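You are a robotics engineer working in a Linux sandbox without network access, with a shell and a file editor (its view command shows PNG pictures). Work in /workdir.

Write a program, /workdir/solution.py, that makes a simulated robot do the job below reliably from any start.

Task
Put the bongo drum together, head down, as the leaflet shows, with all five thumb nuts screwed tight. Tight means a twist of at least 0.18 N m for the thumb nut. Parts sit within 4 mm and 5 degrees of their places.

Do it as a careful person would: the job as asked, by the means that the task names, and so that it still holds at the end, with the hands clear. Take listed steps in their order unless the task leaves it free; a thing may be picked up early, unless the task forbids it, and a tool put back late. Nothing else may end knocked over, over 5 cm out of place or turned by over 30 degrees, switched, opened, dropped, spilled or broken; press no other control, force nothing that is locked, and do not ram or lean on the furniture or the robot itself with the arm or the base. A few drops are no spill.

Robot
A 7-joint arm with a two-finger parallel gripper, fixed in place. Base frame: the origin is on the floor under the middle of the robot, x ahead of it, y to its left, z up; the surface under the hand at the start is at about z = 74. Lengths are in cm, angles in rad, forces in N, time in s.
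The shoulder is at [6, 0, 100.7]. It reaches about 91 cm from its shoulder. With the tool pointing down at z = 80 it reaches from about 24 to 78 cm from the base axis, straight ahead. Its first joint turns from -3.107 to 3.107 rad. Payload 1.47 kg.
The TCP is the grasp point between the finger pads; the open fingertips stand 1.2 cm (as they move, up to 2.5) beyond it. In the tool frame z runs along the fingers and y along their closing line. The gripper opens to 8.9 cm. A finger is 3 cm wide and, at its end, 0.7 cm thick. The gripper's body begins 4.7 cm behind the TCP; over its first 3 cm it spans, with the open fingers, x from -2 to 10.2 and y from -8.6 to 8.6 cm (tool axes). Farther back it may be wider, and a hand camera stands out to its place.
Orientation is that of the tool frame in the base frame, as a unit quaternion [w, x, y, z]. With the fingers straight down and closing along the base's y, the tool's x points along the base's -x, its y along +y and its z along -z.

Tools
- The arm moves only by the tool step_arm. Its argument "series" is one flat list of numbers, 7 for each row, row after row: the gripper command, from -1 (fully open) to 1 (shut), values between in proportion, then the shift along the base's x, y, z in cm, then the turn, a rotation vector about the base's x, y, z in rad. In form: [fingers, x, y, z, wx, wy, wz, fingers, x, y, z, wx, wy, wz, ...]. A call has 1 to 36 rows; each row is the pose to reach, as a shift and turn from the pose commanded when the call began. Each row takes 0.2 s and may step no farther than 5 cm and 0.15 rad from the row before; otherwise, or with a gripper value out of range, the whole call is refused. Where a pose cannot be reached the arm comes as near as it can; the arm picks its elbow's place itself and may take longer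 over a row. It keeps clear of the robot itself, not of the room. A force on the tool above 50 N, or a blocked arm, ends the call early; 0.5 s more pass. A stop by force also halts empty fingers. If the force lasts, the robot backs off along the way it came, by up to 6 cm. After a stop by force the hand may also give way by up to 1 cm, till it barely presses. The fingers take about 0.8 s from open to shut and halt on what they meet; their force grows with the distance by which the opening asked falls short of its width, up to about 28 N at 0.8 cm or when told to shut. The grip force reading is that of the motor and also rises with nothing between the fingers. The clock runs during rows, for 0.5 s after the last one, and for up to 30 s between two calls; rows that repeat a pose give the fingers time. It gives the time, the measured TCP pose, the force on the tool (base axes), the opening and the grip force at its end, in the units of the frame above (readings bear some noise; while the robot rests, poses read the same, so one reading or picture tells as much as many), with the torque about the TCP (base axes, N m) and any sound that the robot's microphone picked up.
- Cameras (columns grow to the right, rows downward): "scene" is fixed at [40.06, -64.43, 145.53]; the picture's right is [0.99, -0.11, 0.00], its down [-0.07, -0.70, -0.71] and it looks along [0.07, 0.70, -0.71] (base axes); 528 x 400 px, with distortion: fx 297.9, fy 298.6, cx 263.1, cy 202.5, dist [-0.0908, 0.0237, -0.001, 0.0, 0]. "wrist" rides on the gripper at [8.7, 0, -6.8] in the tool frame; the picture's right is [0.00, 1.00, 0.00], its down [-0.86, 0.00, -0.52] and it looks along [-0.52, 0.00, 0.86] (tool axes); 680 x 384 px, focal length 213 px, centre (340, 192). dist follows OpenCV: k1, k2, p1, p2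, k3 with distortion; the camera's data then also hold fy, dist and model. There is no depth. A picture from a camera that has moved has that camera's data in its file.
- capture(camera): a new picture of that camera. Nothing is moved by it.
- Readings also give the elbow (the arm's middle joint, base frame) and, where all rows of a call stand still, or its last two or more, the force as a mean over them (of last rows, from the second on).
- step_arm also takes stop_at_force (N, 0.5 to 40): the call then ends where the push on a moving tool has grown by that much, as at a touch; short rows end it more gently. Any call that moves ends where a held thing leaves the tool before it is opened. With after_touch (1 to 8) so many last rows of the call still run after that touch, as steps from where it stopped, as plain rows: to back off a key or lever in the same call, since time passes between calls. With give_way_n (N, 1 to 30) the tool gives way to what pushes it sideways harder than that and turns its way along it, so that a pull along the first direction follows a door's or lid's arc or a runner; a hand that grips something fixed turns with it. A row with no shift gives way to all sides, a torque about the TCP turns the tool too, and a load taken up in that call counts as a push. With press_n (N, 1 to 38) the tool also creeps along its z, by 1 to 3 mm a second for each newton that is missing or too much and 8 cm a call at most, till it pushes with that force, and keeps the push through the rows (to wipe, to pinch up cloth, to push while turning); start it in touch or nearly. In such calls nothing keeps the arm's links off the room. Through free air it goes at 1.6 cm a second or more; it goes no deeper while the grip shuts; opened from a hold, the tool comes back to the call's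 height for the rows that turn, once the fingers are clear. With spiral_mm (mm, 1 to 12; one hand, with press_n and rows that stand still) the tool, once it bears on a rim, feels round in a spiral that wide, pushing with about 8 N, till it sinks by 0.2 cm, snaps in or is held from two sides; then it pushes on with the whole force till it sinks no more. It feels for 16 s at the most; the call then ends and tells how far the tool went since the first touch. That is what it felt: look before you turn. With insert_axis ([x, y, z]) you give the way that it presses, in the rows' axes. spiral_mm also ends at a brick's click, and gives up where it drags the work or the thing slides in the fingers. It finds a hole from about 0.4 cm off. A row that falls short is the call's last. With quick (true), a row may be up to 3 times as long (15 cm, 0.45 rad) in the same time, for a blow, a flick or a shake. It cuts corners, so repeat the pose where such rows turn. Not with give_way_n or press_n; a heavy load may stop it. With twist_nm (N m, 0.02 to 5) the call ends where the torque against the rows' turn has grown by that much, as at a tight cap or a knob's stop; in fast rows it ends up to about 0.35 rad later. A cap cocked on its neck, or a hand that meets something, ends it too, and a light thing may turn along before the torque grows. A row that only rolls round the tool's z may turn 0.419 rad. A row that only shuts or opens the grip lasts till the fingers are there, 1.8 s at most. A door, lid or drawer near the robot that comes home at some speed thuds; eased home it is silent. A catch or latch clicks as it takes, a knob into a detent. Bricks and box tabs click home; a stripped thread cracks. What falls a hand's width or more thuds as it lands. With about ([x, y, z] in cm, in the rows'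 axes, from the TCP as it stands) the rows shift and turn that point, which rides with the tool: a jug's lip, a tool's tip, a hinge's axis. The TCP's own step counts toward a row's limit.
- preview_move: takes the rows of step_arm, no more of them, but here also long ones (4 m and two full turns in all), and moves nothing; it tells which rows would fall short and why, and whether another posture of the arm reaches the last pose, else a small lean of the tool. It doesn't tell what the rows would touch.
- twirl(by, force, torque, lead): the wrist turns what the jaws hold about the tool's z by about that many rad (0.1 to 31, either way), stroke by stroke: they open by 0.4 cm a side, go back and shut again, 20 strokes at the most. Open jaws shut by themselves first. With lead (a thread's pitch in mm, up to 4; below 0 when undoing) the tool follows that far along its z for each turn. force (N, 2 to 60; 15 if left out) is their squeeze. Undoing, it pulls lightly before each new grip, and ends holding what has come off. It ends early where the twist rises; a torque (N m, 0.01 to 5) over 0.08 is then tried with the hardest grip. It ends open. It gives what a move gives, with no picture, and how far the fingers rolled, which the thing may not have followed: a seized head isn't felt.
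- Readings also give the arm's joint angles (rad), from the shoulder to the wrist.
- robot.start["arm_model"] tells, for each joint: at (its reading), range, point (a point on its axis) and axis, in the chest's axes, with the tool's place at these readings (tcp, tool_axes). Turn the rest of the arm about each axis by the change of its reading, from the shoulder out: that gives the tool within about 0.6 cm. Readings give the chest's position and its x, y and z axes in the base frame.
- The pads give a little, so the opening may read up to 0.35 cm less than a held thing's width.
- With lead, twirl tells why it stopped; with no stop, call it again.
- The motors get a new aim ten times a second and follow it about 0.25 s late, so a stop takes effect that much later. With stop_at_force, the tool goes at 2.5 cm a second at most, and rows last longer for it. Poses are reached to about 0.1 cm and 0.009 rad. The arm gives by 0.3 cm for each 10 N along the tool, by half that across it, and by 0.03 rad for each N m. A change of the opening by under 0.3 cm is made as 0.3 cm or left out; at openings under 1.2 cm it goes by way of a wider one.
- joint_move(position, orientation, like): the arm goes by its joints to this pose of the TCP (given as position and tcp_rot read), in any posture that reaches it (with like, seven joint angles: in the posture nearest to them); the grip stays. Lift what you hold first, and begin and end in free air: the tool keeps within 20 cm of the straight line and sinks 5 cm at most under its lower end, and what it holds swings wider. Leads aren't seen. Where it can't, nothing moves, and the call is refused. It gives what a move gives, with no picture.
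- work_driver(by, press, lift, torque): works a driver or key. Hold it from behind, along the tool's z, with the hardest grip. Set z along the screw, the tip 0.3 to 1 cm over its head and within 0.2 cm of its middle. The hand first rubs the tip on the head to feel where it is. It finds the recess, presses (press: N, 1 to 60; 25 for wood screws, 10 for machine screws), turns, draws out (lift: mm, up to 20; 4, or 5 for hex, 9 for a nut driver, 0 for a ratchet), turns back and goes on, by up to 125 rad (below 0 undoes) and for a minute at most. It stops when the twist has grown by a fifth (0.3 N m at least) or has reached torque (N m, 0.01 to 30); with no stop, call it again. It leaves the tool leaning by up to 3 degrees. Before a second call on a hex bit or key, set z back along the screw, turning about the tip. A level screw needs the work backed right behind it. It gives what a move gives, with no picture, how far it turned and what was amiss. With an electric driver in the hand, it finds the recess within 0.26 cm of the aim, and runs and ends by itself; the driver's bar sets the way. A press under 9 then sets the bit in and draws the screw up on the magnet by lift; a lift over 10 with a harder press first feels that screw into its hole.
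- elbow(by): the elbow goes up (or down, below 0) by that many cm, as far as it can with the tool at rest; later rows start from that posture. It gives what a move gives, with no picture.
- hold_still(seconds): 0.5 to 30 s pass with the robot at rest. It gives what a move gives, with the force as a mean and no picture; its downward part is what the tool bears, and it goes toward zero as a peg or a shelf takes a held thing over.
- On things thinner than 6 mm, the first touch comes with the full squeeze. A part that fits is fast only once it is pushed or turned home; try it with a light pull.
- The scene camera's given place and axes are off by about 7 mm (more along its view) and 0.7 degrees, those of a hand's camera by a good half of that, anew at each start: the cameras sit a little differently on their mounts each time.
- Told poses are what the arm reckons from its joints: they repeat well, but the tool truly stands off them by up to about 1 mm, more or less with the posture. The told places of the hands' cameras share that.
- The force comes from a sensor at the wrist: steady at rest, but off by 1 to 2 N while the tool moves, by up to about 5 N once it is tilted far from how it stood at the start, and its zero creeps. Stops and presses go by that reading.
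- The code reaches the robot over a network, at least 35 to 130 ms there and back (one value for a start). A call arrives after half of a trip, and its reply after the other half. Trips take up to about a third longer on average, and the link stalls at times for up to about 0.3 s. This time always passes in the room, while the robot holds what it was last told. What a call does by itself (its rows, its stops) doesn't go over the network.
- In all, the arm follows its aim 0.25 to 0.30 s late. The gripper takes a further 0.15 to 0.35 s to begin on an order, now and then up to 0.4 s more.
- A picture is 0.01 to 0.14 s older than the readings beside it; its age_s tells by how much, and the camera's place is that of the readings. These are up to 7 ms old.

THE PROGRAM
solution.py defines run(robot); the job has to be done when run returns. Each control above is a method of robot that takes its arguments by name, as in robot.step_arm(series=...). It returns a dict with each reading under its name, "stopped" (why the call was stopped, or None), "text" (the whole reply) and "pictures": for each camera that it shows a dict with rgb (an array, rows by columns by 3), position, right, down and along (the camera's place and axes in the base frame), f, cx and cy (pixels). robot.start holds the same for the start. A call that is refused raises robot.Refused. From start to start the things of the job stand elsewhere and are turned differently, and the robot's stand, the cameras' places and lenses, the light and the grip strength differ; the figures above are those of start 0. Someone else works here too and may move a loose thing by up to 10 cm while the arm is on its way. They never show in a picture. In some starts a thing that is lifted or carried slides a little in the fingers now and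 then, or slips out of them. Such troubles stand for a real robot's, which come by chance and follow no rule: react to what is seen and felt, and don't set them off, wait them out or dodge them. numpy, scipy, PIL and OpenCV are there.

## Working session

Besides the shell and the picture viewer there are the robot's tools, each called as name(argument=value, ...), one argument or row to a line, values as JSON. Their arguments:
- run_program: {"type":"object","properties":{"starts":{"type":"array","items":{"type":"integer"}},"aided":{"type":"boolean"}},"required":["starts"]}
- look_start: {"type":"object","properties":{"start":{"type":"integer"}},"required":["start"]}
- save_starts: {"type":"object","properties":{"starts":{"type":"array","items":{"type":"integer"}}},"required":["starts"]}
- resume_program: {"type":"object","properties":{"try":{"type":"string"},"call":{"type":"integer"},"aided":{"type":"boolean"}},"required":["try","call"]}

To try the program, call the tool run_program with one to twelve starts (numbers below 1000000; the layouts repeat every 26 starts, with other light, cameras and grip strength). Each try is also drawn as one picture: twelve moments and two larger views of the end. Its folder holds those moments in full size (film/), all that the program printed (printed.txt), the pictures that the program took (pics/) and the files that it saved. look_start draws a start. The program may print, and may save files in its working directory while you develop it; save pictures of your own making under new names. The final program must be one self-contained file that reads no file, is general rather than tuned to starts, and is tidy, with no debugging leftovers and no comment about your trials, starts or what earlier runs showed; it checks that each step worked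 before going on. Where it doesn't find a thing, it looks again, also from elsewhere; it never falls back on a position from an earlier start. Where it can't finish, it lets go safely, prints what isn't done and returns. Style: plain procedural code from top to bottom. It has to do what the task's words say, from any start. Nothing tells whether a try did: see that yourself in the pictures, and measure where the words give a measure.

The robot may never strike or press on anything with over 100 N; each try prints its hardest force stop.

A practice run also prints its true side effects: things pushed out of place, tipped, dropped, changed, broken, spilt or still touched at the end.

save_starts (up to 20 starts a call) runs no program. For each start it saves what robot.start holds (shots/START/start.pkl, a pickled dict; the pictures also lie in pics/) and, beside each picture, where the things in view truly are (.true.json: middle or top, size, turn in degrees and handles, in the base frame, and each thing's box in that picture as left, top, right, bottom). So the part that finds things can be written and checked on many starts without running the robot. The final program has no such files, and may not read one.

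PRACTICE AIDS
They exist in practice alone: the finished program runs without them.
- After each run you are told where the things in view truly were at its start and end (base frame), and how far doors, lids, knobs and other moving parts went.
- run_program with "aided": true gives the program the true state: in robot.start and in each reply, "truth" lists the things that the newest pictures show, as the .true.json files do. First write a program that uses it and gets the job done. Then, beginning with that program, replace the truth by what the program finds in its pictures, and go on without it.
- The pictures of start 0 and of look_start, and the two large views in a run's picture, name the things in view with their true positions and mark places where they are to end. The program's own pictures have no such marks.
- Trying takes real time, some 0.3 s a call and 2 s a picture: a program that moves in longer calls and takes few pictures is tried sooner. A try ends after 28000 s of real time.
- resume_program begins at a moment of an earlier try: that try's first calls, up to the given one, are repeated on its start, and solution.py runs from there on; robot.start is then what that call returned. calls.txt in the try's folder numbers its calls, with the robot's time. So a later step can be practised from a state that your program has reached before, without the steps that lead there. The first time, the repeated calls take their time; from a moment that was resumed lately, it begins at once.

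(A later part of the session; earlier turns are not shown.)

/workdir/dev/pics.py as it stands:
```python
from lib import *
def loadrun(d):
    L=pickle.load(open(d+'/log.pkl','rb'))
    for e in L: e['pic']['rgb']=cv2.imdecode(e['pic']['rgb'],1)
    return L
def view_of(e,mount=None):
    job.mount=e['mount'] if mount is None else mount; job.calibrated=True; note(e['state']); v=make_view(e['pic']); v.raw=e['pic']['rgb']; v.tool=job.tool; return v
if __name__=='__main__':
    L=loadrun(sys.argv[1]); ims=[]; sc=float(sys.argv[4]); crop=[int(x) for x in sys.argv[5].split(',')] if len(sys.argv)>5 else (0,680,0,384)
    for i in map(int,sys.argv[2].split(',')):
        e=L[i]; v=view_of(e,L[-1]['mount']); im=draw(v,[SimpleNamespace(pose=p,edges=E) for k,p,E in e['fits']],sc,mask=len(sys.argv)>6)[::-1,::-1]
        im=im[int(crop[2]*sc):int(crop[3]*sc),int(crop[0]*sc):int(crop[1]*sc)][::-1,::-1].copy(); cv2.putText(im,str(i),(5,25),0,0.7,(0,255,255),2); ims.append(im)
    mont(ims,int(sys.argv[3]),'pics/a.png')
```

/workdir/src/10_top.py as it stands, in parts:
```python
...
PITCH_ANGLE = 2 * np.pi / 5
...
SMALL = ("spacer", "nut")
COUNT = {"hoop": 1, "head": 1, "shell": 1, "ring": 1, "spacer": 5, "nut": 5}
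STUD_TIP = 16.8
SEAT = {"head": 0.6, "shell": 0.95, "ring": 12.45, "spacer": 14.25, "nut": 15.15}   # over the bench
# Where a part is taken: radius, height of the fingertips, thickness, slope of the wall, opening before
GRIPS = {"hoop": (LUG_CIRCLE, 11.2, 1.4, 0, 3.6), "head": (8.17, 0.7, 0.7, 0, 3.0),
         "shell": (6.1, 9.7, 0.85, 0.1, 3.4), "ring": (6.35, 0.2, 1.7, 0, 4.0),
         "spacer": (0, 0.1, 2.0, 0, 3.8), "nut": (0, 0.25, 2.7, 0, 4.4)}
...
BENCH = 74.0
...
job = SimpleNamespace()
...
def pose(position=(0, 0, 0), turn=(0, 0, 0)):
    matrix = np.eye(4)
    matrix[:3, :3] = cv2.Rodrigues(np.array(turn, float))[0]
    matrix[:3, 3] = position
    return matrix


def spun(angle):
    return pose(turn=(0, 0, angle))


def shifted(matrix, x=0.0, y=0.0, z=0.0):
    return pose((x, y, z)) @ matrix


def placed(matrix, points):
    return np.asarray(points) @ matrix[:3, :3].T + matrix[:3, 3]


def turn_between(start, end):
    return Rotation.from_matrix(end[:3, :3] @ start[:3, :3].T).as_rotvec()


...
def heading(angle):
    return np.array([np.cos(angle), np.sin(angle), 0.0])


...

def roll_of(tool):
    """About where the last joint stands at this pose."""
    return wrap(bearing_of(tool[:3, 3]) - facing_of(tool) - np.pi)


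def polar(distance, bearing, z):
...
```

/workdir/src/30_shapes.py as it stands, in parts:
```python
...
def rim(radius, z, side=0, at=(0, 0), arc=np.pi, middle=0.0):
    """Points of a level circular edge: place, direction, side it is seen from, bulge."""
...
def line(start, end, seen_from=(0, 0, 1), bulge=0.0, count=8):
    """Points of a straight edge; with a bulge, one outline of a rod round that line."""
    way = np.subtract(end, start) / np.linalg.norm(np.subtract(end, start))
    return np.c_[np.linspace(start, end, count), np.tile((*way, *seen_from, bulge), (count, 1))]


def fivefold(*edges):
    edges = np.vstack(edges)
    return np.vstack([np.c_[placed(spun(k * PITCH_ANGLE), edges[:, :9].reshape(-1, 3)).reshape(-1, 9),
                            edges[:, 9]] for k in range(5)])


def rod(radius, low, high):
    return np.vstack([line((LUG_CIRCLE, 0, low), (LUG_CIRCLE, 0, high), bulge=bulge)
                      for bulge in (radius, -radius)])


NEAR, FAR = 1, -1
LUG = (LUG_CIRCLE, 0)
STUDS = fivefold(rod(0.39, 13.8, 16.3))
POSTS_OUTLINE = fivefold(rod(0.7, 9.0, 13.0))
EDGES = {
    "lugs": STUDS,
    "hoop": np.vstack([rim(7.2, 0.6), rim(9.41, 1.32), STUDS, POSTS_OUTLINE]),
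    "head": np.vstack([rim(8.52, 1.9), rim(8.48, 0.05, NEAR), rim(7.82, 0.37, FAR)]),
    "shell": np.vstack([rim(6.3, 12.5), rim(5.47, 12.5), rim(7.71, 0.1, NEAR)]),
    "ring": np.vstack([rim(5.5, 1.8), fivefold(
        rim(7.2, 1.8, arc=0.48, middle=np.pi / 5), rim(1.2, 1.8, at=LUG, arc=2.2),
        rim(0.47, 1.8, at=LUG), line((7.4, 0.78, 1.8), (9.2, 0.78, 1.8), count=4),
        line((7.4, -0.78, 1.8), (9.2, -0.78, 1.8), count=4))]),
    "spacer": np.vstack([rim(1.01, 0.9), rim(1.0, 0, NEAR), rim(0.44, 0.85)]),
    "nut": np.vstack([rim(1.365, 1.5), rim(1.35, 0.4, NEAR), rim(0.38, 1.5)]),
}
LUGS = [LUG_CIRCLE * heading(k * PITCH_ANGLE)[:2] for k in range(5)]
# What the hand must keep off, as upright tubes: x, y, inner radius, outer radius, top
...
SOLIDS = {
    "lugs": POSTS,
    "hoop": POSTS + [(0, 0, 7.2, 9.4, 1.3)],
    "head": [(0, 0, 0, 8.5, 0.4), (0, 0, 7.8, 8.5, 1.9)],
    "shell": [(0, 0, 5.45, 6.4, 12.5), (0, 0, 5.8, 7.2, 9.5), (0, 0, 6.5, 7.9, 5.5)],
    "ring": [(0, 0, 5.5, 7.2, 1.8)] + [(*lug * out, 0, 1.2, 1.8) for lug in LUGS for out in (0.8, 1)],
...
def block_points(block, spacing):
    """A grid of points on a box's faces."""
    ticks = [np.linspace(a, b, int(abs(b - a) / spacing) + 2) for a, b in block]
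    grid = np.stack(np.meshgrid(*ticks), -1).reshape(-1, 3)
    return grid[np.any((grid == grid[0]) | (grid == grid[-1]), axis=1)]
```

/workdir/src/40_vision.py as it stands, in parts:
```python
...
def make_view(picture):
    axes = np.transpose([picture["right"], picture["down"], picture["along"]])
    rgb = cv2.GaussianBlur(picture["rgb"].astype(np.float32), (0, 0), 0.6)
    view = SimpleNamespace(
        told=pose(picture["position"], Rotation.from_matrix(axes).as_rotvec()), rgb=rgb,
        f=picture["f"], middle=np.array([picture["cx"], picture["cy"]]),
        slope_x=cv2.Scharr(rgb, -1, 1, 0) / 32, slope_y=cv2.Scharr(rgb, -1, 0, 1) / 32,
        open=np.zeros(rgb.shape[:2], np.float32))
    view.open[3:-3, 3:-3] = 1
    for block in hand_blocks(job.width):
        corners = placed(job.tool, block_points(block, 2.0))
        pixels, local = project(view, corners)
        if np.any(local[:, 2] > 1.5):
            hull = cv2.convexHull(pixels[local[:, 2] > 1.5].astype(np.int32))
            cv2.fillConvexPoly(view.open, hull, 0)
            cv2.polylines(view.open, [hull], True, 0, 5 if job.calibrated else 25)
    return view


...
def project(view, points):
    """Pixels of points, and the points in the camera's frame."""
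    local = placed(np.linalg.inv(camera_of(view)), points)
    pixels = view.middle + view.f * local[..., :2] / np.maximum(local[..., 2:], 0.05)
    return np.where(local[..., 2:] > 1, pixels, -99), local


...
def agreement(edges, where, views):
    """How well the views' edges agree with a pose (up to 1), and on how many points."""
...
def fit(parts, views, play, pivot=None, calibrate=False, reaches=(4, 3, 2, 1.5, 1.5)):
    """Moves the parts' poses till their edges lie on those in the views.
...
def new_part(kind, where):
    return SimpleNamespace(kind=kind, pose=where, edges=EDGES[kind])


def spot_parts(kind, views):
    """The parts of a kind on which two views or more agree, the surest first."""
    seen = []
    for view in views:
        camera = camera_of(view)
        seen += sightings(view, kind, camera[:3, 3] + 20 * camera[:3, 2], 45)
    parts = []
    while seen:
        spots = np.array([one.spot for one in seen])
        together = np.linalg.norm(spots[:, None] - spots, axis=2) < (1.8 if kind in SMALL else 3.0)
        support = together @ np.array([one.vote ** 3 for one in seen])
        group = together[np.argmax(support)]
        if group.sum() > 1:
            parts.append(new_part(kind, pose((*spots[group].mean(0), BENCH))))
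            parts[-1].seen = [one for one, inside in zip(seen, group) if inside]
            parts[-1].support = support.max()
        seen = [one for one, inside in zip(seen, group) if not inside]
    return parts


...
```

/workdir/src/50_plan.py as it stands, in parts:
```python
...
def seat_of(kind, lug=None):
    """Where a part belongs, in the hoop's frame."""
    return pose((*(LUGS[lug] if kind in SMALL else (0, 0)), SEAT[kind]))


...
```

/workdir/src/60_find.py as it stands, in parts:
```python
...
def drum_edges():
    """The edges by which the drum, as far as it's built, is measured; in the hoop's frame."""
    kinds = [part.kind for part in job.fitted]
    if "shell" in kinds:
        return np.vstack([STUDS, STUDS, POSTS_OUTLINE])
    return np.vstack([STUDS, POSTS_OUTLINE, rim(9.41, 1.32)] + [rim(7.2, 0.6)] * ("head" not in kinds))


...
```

View /workdir/start0/pics/000_scene.png

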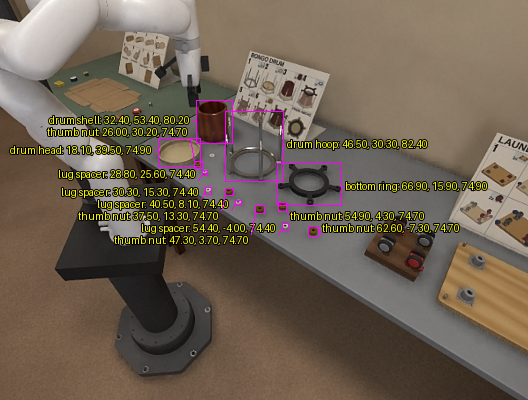

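```bash
cd /workdir && for d in runs/006* runs/007* runs/008* runs/009* runs/010* runs/011*; do echo $d $(stat -c '%y' $d/solution.py $d/calls.txt $d/log.pkl $d/film.png 2>/dev/null| cut -c12-19) $(tail -1 $d/calls.txt | cut -c1-60); done; cat runs/011_start5/printed.txt | head; ps aux | head -30; nproc
```

```text
runs/006_start10 09:22:31 00:00:00 09:22:46 00:00:00 20 22.0 s capture
runs/007_start0 09:25:44 00:00:00 09:26:25 00:00:00 41 47.8 s capture
runs/007_start1 09:25:45 00:00:00 00:00:00 14 13.6 s capture
runs/007_start2 09:25:53 00:00:00 00:00:00 12 13.8 s capture
runs/007_start3 09:25:54 00:00:00 00:00:00 12 14.5 s capture
runs/007_start4 09:25:44 00:00:00 09:26:29 00:00:00 41 47.2 s capture
runs/007_start5 09:25:45 00:00:00 00:00:00 12 13.6 s capture
runs/008_start24 09:27:00 00:00:00 09:27:40 00:00:00 60 59.0 s step_arm
runs/009_start13 09:30:59 00:00:00 09:31:49 00:00:00 58 65.8 s step_arm
runs/009_start19 09:30:51 00:00:00 09:31:42 00:00:00 57 67.8 s step_arm
runs/009_start24 09:30:51 00:00:00 09:31:40 00:00:00 55 65.5 s step_arm
runs/009_start5 09:30:51 00:00:00 09:31:47 00:00:00 57 66.9 s step_arm
runs/009_start7 09:30:50 00:00:00 09:31:42 00:00:00 56 64.4 s step_arm
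runs/009_start8 09:31:00 00:00:00 09:32:02 00:00:00 58 63.3 s step_arm
runs/010_start4 09:34:34 00:00:00 09:36:10 00:00:00 48 162.0 s step_arm
runs/011_start5 09:59:00 00:00:00 10:09:59 00:00:00 192 460.4 s joint_move
USER       PID %CPU %MEM    VSZ   RSS TTY      STAT START   TIME COMMAND
root         1  0.2  0.3  65008 13112 ?        S<Ll 05:14   0:45 /process_api --firecracker-init --addr 0.0.0.0:2024 --max-ws-buffer-size 32768 --block-local-connections --log-vsock-port 5002 --control-vsock-port 5001 --listen-vsock-port 2024 --tcp-readiness-only --auth-required
root         2  0.0  0.0      0     0 ?        S    05:14   0:00 [kthreadd]
root         3  0.0  0.0      0     0 ?        S    05:14   0:00 [pool_workqueue_release]
root         4  0.0  0.0      0     0 ?        I<   05:14   0:00 [kworker/R-rcu_gp]
root         5  0.0  0.0      0     0 ?        I<   05:14   0:00 [kworker/R-sync_wq]
root         6  0.0  0.0      0     0 ?        I<   05:14   0:00 [kworker/R-kvfree_rcu_reclaim]
root         7  0.0  0.0      0     0 ?        I<   05:14   0:00 [kworker/R-slub_flushwq]
root         8  0.0  0.0      0     0 ?        I<   05:14   0:00 [kworker/R-netns]
root        10  0.0  0.0      0     0 ?        I<   05:14   0:00 [kworker/0:0H-kblockd]
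root        13  0.0  0.0      0     0 ?        I<   05:14   0:00 [kworker/R-mm_percpu_wq]
root        14  0.0  0.0      0     0 ?        S    05:14   0:00 [ksoftirqd/0]
root        15  0.0  0.0      0     0 ?        I    05:14   0:01 [rcu_preempt]
root        16  0.0  0.0      0     0 ?        S    05:14   0:00 [rcu_exp_par_gp_kthread_worker/0]
root        17  0.0  0.0      0     0 ?        S    05:14   0:00 [rcu_exp_gp_kthread_worker]
root        18  0.0  0.0      0     0 ?        S    05:14   0:00 [migration/0]
root        19  0.0  0.0      0     0 ?        I<   05:14   0:00 [kworker/R-vmap_drain]
root        20  0.0  0.0      0     0 ?        I<   05:14   0:00 [kworker/R-vmap_drain_helpers]
root        21  0.0  0.0      0     0 ?        S    05:14   0:00 [cpuhp/0]
root        22  0.0  0.0      0     0 ?        S    05:14   0:00 [cpuhp/1]
root        23  0.0  0.0      0     0 ?        S    05:14   0:00 [migration/1]
root        24  0.0  0.0      0     0 ?        S    05:14   0:00 [ksoftirqd/1]
root        26  0.0  0.0      0     0 ?        I<   05:14   0:00 [kworker/1:0H-kblockd]
root        27  0.0  0.0      0     0 ?        S    05:14   0:00 [kdevtmpfs]
root        28  0.0  0.0      0     0 ?        I<   05:14   0:00 [kworker/R-inet_frag_wq]
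root        29  0.0  0.0      0     0 ?        I    05:14   0:00 [rcu_tasks_kthread]
root        30  0.0  0.0      0     0 ?        I    05:14   0:00 [rcu_tasks_rude_kthread]
root        31  0.0  0.0      0     0 ?        I<   05:14   0:00 [kworker/R-cgroup_pidlist_destroy]
root        32  0.0  0.0      0     0 ?        S    05:14   0:00 [kauditd]
root        33  0.0  0.0      0     0 ?        S<   05:14   0:00 [pr/ttyS0]
2
```

```bash
cd /workdir
python dev/pics.py runs/011_start5 46,50,53,56 2 1.5 2>&1 | tail -3
```

```text
(no output)
```

View /workdir/pics/a.png

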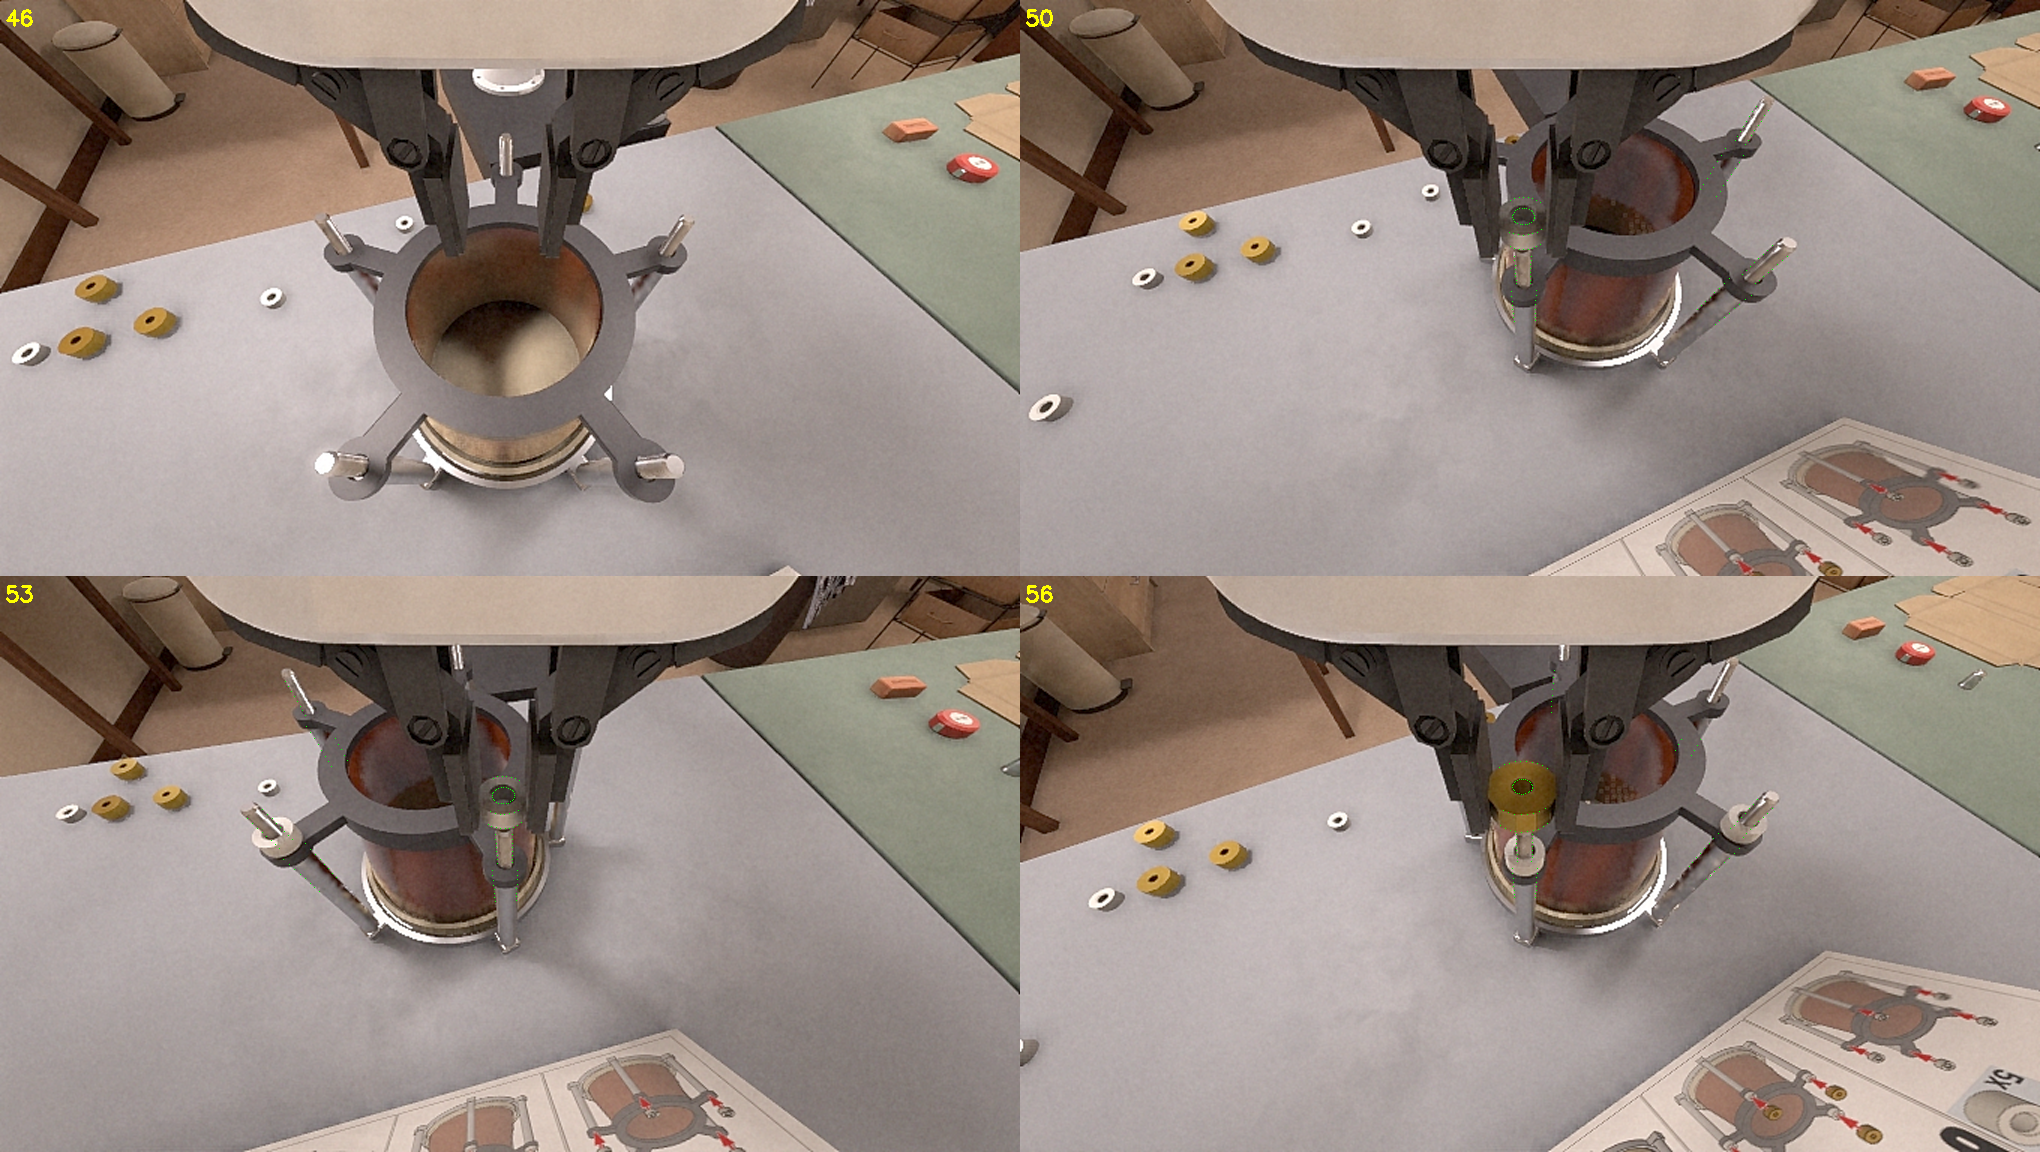

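```bash
cd /workdir && python - <<'E'
import re
def sub(f,a,b):
    s=open(f).read(); assert s.count(a)==1,(f,a,s.count(a)); open(f,'w').write(s.replace(a,b))
T='src/10_top.py'
sub(T,'SEAT = {"head": 0.6, "shell": 0.95, "ring": 12.45, "spacer": 14.25, "nut": 15.15}','SEAT = {"head": 0.6, "shell": 0.9, "ring": 12.2, "spacer": 14.0, "nut": 14.9}')
sub(T,'STUD_TIP = 16.8\n','STUD_TIP = 16.8\nTHREAD_TOP = 15.8                # where a nut comes to rest before it is turned\nTHREAD_LEAD = 1.25               # mm\nTIGHT = 0.26                     # N m\n')
sub(T,'\n\n\n\ndef roll_of','\n\ndef roll_of')
s=open('src/20_arm.py').read(); open('src/20_arm.py','w').write('\n\n'+s.lstrip('\n'))
s=open('src/30_shapes.py').read(); open('src/30_shapes.py','w').write('\n\n'+s.lstrip('\n'))
S='src/30_shapes.py'
sub(S,'''def fivefold(*edges):
    edges = np.vstack(edges)
    return np.vstack([np.c_[placed(spun(k * PITCH_ANGLE), edges[:, :9].reshape(-1, 3)).reshape(-1, 9),
                            edges[:, 9]] for k in range(5)])
''','''def edges_at(where, *edges):
    edges, turn = np.vstack(edges), where[:3, :3].T
    return np.c_[placed(where, edges[:, :3]), edges[:, 3:6] @ turn, edges[:, 6:9] @ turn, edges[:, 9]]


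def fivefold(*edges):
    return np.vstack([edges_at(spun(k * PITCH_ANGLE), *edges) for k in range(5)])
''')
sub(S,'''POSTS_OUTLINE = fivefold(rod(0.7, 9.0, 13.0))
''','''POSTS_OUTLINE = fivefold(rod(0.7, 9.0, 13.0))
EYE = rim(1.2, 1.8, at=LUG, arc=2.2)
RING_BODY = np.vstack([rim(5.5, 1.8), fivefold(
    rim(7.2, 1.8, arc=0.48, middle=np.pi / 5), line((7.4, 0.78, 1.8), (9.2, 0.78, 1.8), count=4),
    line((7.4, -0.78, 1.8), (9.2, -0.78, 1.8), count=4))])
''')
sub(S,'''    "ring": np.vstack([rim(5.5, 1.8), fivefold(
        rim(7.2, 1.8, arc=0.48, middle=np.pi / 5), rim(1.2, 1.8, at=LUG, arc=2.2),
        rim(0.47, 1.8, at=LUG), line((7.4, 0.78, 1.8), (9.2, 0.78, 1.8), count=4),
        line((7.4, -0.78, 1.8), (9.2, -0.78, 1.8), count=4))]),
''','''    "ring": np.vstack([RING_BODY, fivefold(EYE, rim(0.47, 1.8, at=LUG))]),
''')
sub(S,'''LUGS = [''','''# The edges that a part still shows on the finished drum
SEATED_EDGES = {"head": EDGES["head"], "shell": EDGES["shell"], "ring": np.vstack([RING_BODY, fivefold(EYE)]),
                "spacer": np.vstack([rim(1.01, 0.9, FAR)[:0], rim(1.01, 0.9), rim(1.0, 0, NEAR)]),
                "nut": np.vstack([rim(1.365, 1.5), rim(1.35, 0.4, NEAR)])}
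LUGS = ['''.replace('rim(1.01, 0.9, FAR)[:0], ',''))
V='src/40_vision.py'
sub(V,'''        corners = placed(job.tool, block_points(block, 2.0))
        pixels, local = project(view, corners)
        if np.any(local[:, 2] > 1.5):
            hull = cv2.convexHull(pixels[local[:, 2] > 1.5].astype(np.int32))
            cv2.fillConvexPoly(view.open, hull, 0)
            cv2.polylines(view.open, [hull], True, 0, 5 if job.calibrated else 25)
    return view
''','''        blank(view, placed(job.tool, block_points(block, 2.0)))
    return view


def blank(view, points):
    """Marks the area that some points span as hidden in a view."""
    pixels, local = project(view, points)
    if np.any(local[:, 2] > 1.5):
        hull = cv2.convexHull(pixels[local[:, 2] > 1.5].astype(np.int32))
        cv2.fillConvexPoly(view.open, hull, 0)
        cv2.polylines(view.open, [hull], True, 0, 5 if job.calibrated else 25)


def blank_part(view, part):
    for x, y, inner, outer, top in SOLIDS[part.kind]:
        for start in np.arange(0, 2 * np.pi, 0.3):
            blank(view, placed(part.pose, [(x, y, z) + radius * heading(angle) for z in (0, top)
                                           for radius in (inner, outer) for angle in (start, start + 0.3)]))
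''')
sub(V,'def spot_parts(kind, views):','def spot_parts(kind, views, floor=BENCH):')
sub(V,'20 * camera[:3, 2], 45)','20 * camera[:3, 2], 45, floor)')
sub(V,'pose((*spots[group].mean(0), BENCH))','pose((*spots[group].mean(0), floor))')
E
cat > dev/t11.py <<'E'
from pics import *
L=loadrun('runs/011_start5')
def edges_for(ringseat,on):
    E=[edges_at(ringseat,RING_BODY)]
    for k in range(5):
        top=on.get(k)
        low={None:14.4,'spacer':15.3,'nut':None}[top]
        e=[rim(0.37,STUD_TIP,at=LUG)]
        if low: e+=[rod(0.39,low,16.4)]*2
        E.append(edges_at(spun(k*PITCH_ANGLE),*e))
        if top is None: E.append(edges_at(ringseat@spun(k*PITCH_ANGLE),EYE))
        else: E.append(edges_at(seat_of(top,k),SEATED_EDGES[top]))
    return np.vstack(E)
hoop=[p for k,p in L[50]['parts'] if k=='hoop'][0]
V=[view_of(L[i]) for i in (45,46,47)]
ring=new_part('ring',hoop@seat_of('ring')); ring.edges=SEATED_EDGES['ring']; fit([ring],V,(0.3,0.3,0.3,0.05,0.05,0.05)); rs=np.linalg.inv(hoop)@ring.pose
print(rs[:3,3],np.degrees(turn_between(np.eye(4),rs)),agreement(ring.edges,ring.pose,V))
for r in (0.33,0.37,0.4):
  for z in (16.7,16.8,16.9): print(r,z,agreement(fivefold(rim(r,z,at=LUG)),hoop,V))
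for idx,on in (((45,46,47),{}),((50,),{}),((53,),{0:'spacer'}),((56,),{0:'spacer',1:'spacer'})):
    V=[view_of(L[i]) for i in idx]
    for i,v in zip(idx,V):
        if L[i]['held']: blank_part(v,new_part(L[i]['held'][0],v.tool@L[i]['held'][1]))
    for d in (0,0.15,0.3,1,3):
        h=new_part('hoop',shifted(hoop,d*0.8,d*0.6)); h.edges=edges_for(rs,on)
        fit([h],V,(0.2,0.2,0,0,0,0.01),reaches=(4,3,2,1.5,1.5)); print(idx,d,(h.pose-hoop)[:2,3],np.degrees(turn_between(hoop,h.pose))[2].round(2),np.round(agreement(h.edges,h.pose,V),2))
for i,e in enumerate(L):
    if e['held'] and e['held'][0] not in SMALL and 'take' not in e['where'] and e['fits']:
        v=view_of(e); k=e['held'][0]; blank_part(v,new_part(k,e['fits'][0][1])); job.fitted=[new_part(x,None) for x in ('head','shell','ring')[:('head','shell','ring').index(k)]]
        for d in (0,0.2,1,3):
            h=new_part('hoop',shifted(hoop,d*0.8,d*0.6)); h.edges=drum_edges()
            fit([h],[v],(0.2,0.2,0,0,0,0.01),reaches=(4,3,2,1.5,1.5)); print(i,k,d,(h.pose-hoop)[:2,3],np.degrees(turn_between(hoop,h.pose))[2].round(2),np.round(agreement(h.edges,h.pose,[v]),2))
E
python dev/t11.py
```

```text
[ 0.017  0.018 12.251] [ 0.138  0.139 -0.285] (np.float64(0.7696451026604806), 832)
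0.33 16.7 (np.float64(0.280379599229014), 297)
0.33 16.8 (np.float64(0.34798255653018656), 297)
0.33 16.9 (np.float64(0.41048172322105125), 297)
0.37 16.7 (np.float64(0.3050439649168231), 308)
0.37 16.8 (np.float64(0.32077919839628716), 308)
0.37 16.9 (np.float64(0.2881954799388728), 308)
0.4 16.7 (np.float64(0.3050250545724928), 308)
0.4 16.8 (np.float64(0.34383782202947294), 308)
0.4 16.9 (np.float64(0.25107535333763226), 308)
(45, 46, 47) 0 [-0.001  0.003] 0.02 [   0.66 1444.  ]
(45, 46, 47) 0.15 [0.006 0.006] 0.01 [   0.66 1444.  ]
(45, 46, 47) 0.3 [0.092 0.066] -0.09 [   0.52 1443.  ]
(45, 46, 47) 1 [0.772 0.558] -0.22 [   0.11 1425.  ]
(45, 46, 47) 3 [2.418 1.783] 0.18 [   0.05 1394.  ]
(50,) 0 [-0.017 -0.043] -0.02 [  0.66 334.  ]
(50,) 0.15 [-0.005 -0.039] -0.05 [  0.66 334.  ]
(50,) 0.3 [ 0.014 -0.03 ] -0.07 [  0.65 333.  ]
(50,) 1 [0.828 0.537] 0.22 [  0.15 362.  ]
(50,) 3 [2.39  1.752] 0.26 [  0.06 379.  ]
(53,) 0 [0.054 0.002] -0.08 [  0.73 317.  ]
(53,) 0.15 [0.054 0.004] -0.1 [  0.73 317.  ]
(53,) 0.3 [0.056 0.015] -0.14 [  0.73 319.  ]
(53,) 1 [0.72  0.514] -0.21 [  0.12 385.  ]
(53,) 3 [2.346 1.821] -0.13 [  0.02 394.  ]
(56,) 0 [ 0.009 -0.017] 0.1 [  0.73 241.  ]
(56,) 0.15 [ 0.012 -0.015] 0.08 [  0.72 241.  ]
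(56,) 0.3 [ 0.019 -0.003] -0.03 [  0.69 242.  ]
(56,) 1 [0.807 0.654] 0.08 [  0.17 316.  ]
(56,) 3 [2.33  1.797] -0.2 [  0.01 368.  ]
24 head 0 [-0.015 -0.004] -0.21 [  0.71 105.  ]
24 head 0.2 [-0.012 -0.003] -0.2 [  0.72 105.  ]
24 head 1 [0.868 0.607] -0.3 [  0.12 121.  ]
24 head 3 [2.404 1.797] -0.2 [  0.1 144. ]
25 head 0 [ 0.027 -0.022] 0.1 [ 0.71 40.  ]
25 head 0.2 [0.166 0.028] 0.11 [ 0.46 41.  ]
25 head 1 [0.932 0.589] -0.28 [ 0.12 54.  ]
25 head 3 [2.398 1.821] 0.05 [ 0.09 91.  ]
33 shell 0 [-0.04  -0.015] -0.31 [ 0.64 68.  ]
33 shell 0.2 [-0.03  -0.001] -0.23 [ 0.65 68.  ]
33 shell 1 [0.757 0.668] 0.04 [ 0.31 84.  ]
33 shell 3 [2.462 1.871] 0.36 [ 0.06 81.  ]
34 shell 0 [ 0.024 -0.058] -0.09 [  0.74 114.  ]
34 shell 0.2 [0.092 0.083] -0.38 [  0.5 110. ]
34 shell 1 [0.808 0.639] 0.19 [ 0.24 88.  ]
34 shell 3 [2.426 1.783] 0.02 [ 0.03 73.  ]
42 ring 0 [ 0.023 -0.007] -0.13 [ 0.71 79.  ]
42 ring 0.2 [0.035 0.259] 0.19 [ 0.6 74. ]
42 ring 1 [0.765 0.49 ] 0.09 [ 0.3 76. ]
42 ring 3 [2.337 1.756] 0.11 [ 0.01 60.  ]
43 ring 0 [ 0.008 -0.088] -0.38 [ 0.67 74.  ]
43 ring 0.2 [0.16  0.133] 0.94 [ 0.6 68. ]
43 ring 1 [0.763 0.481] 0.06 [ 0.3 67. ]
43 ring 3 [2.394 1.732] 0.1 [ 0.09 63.  ]
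```

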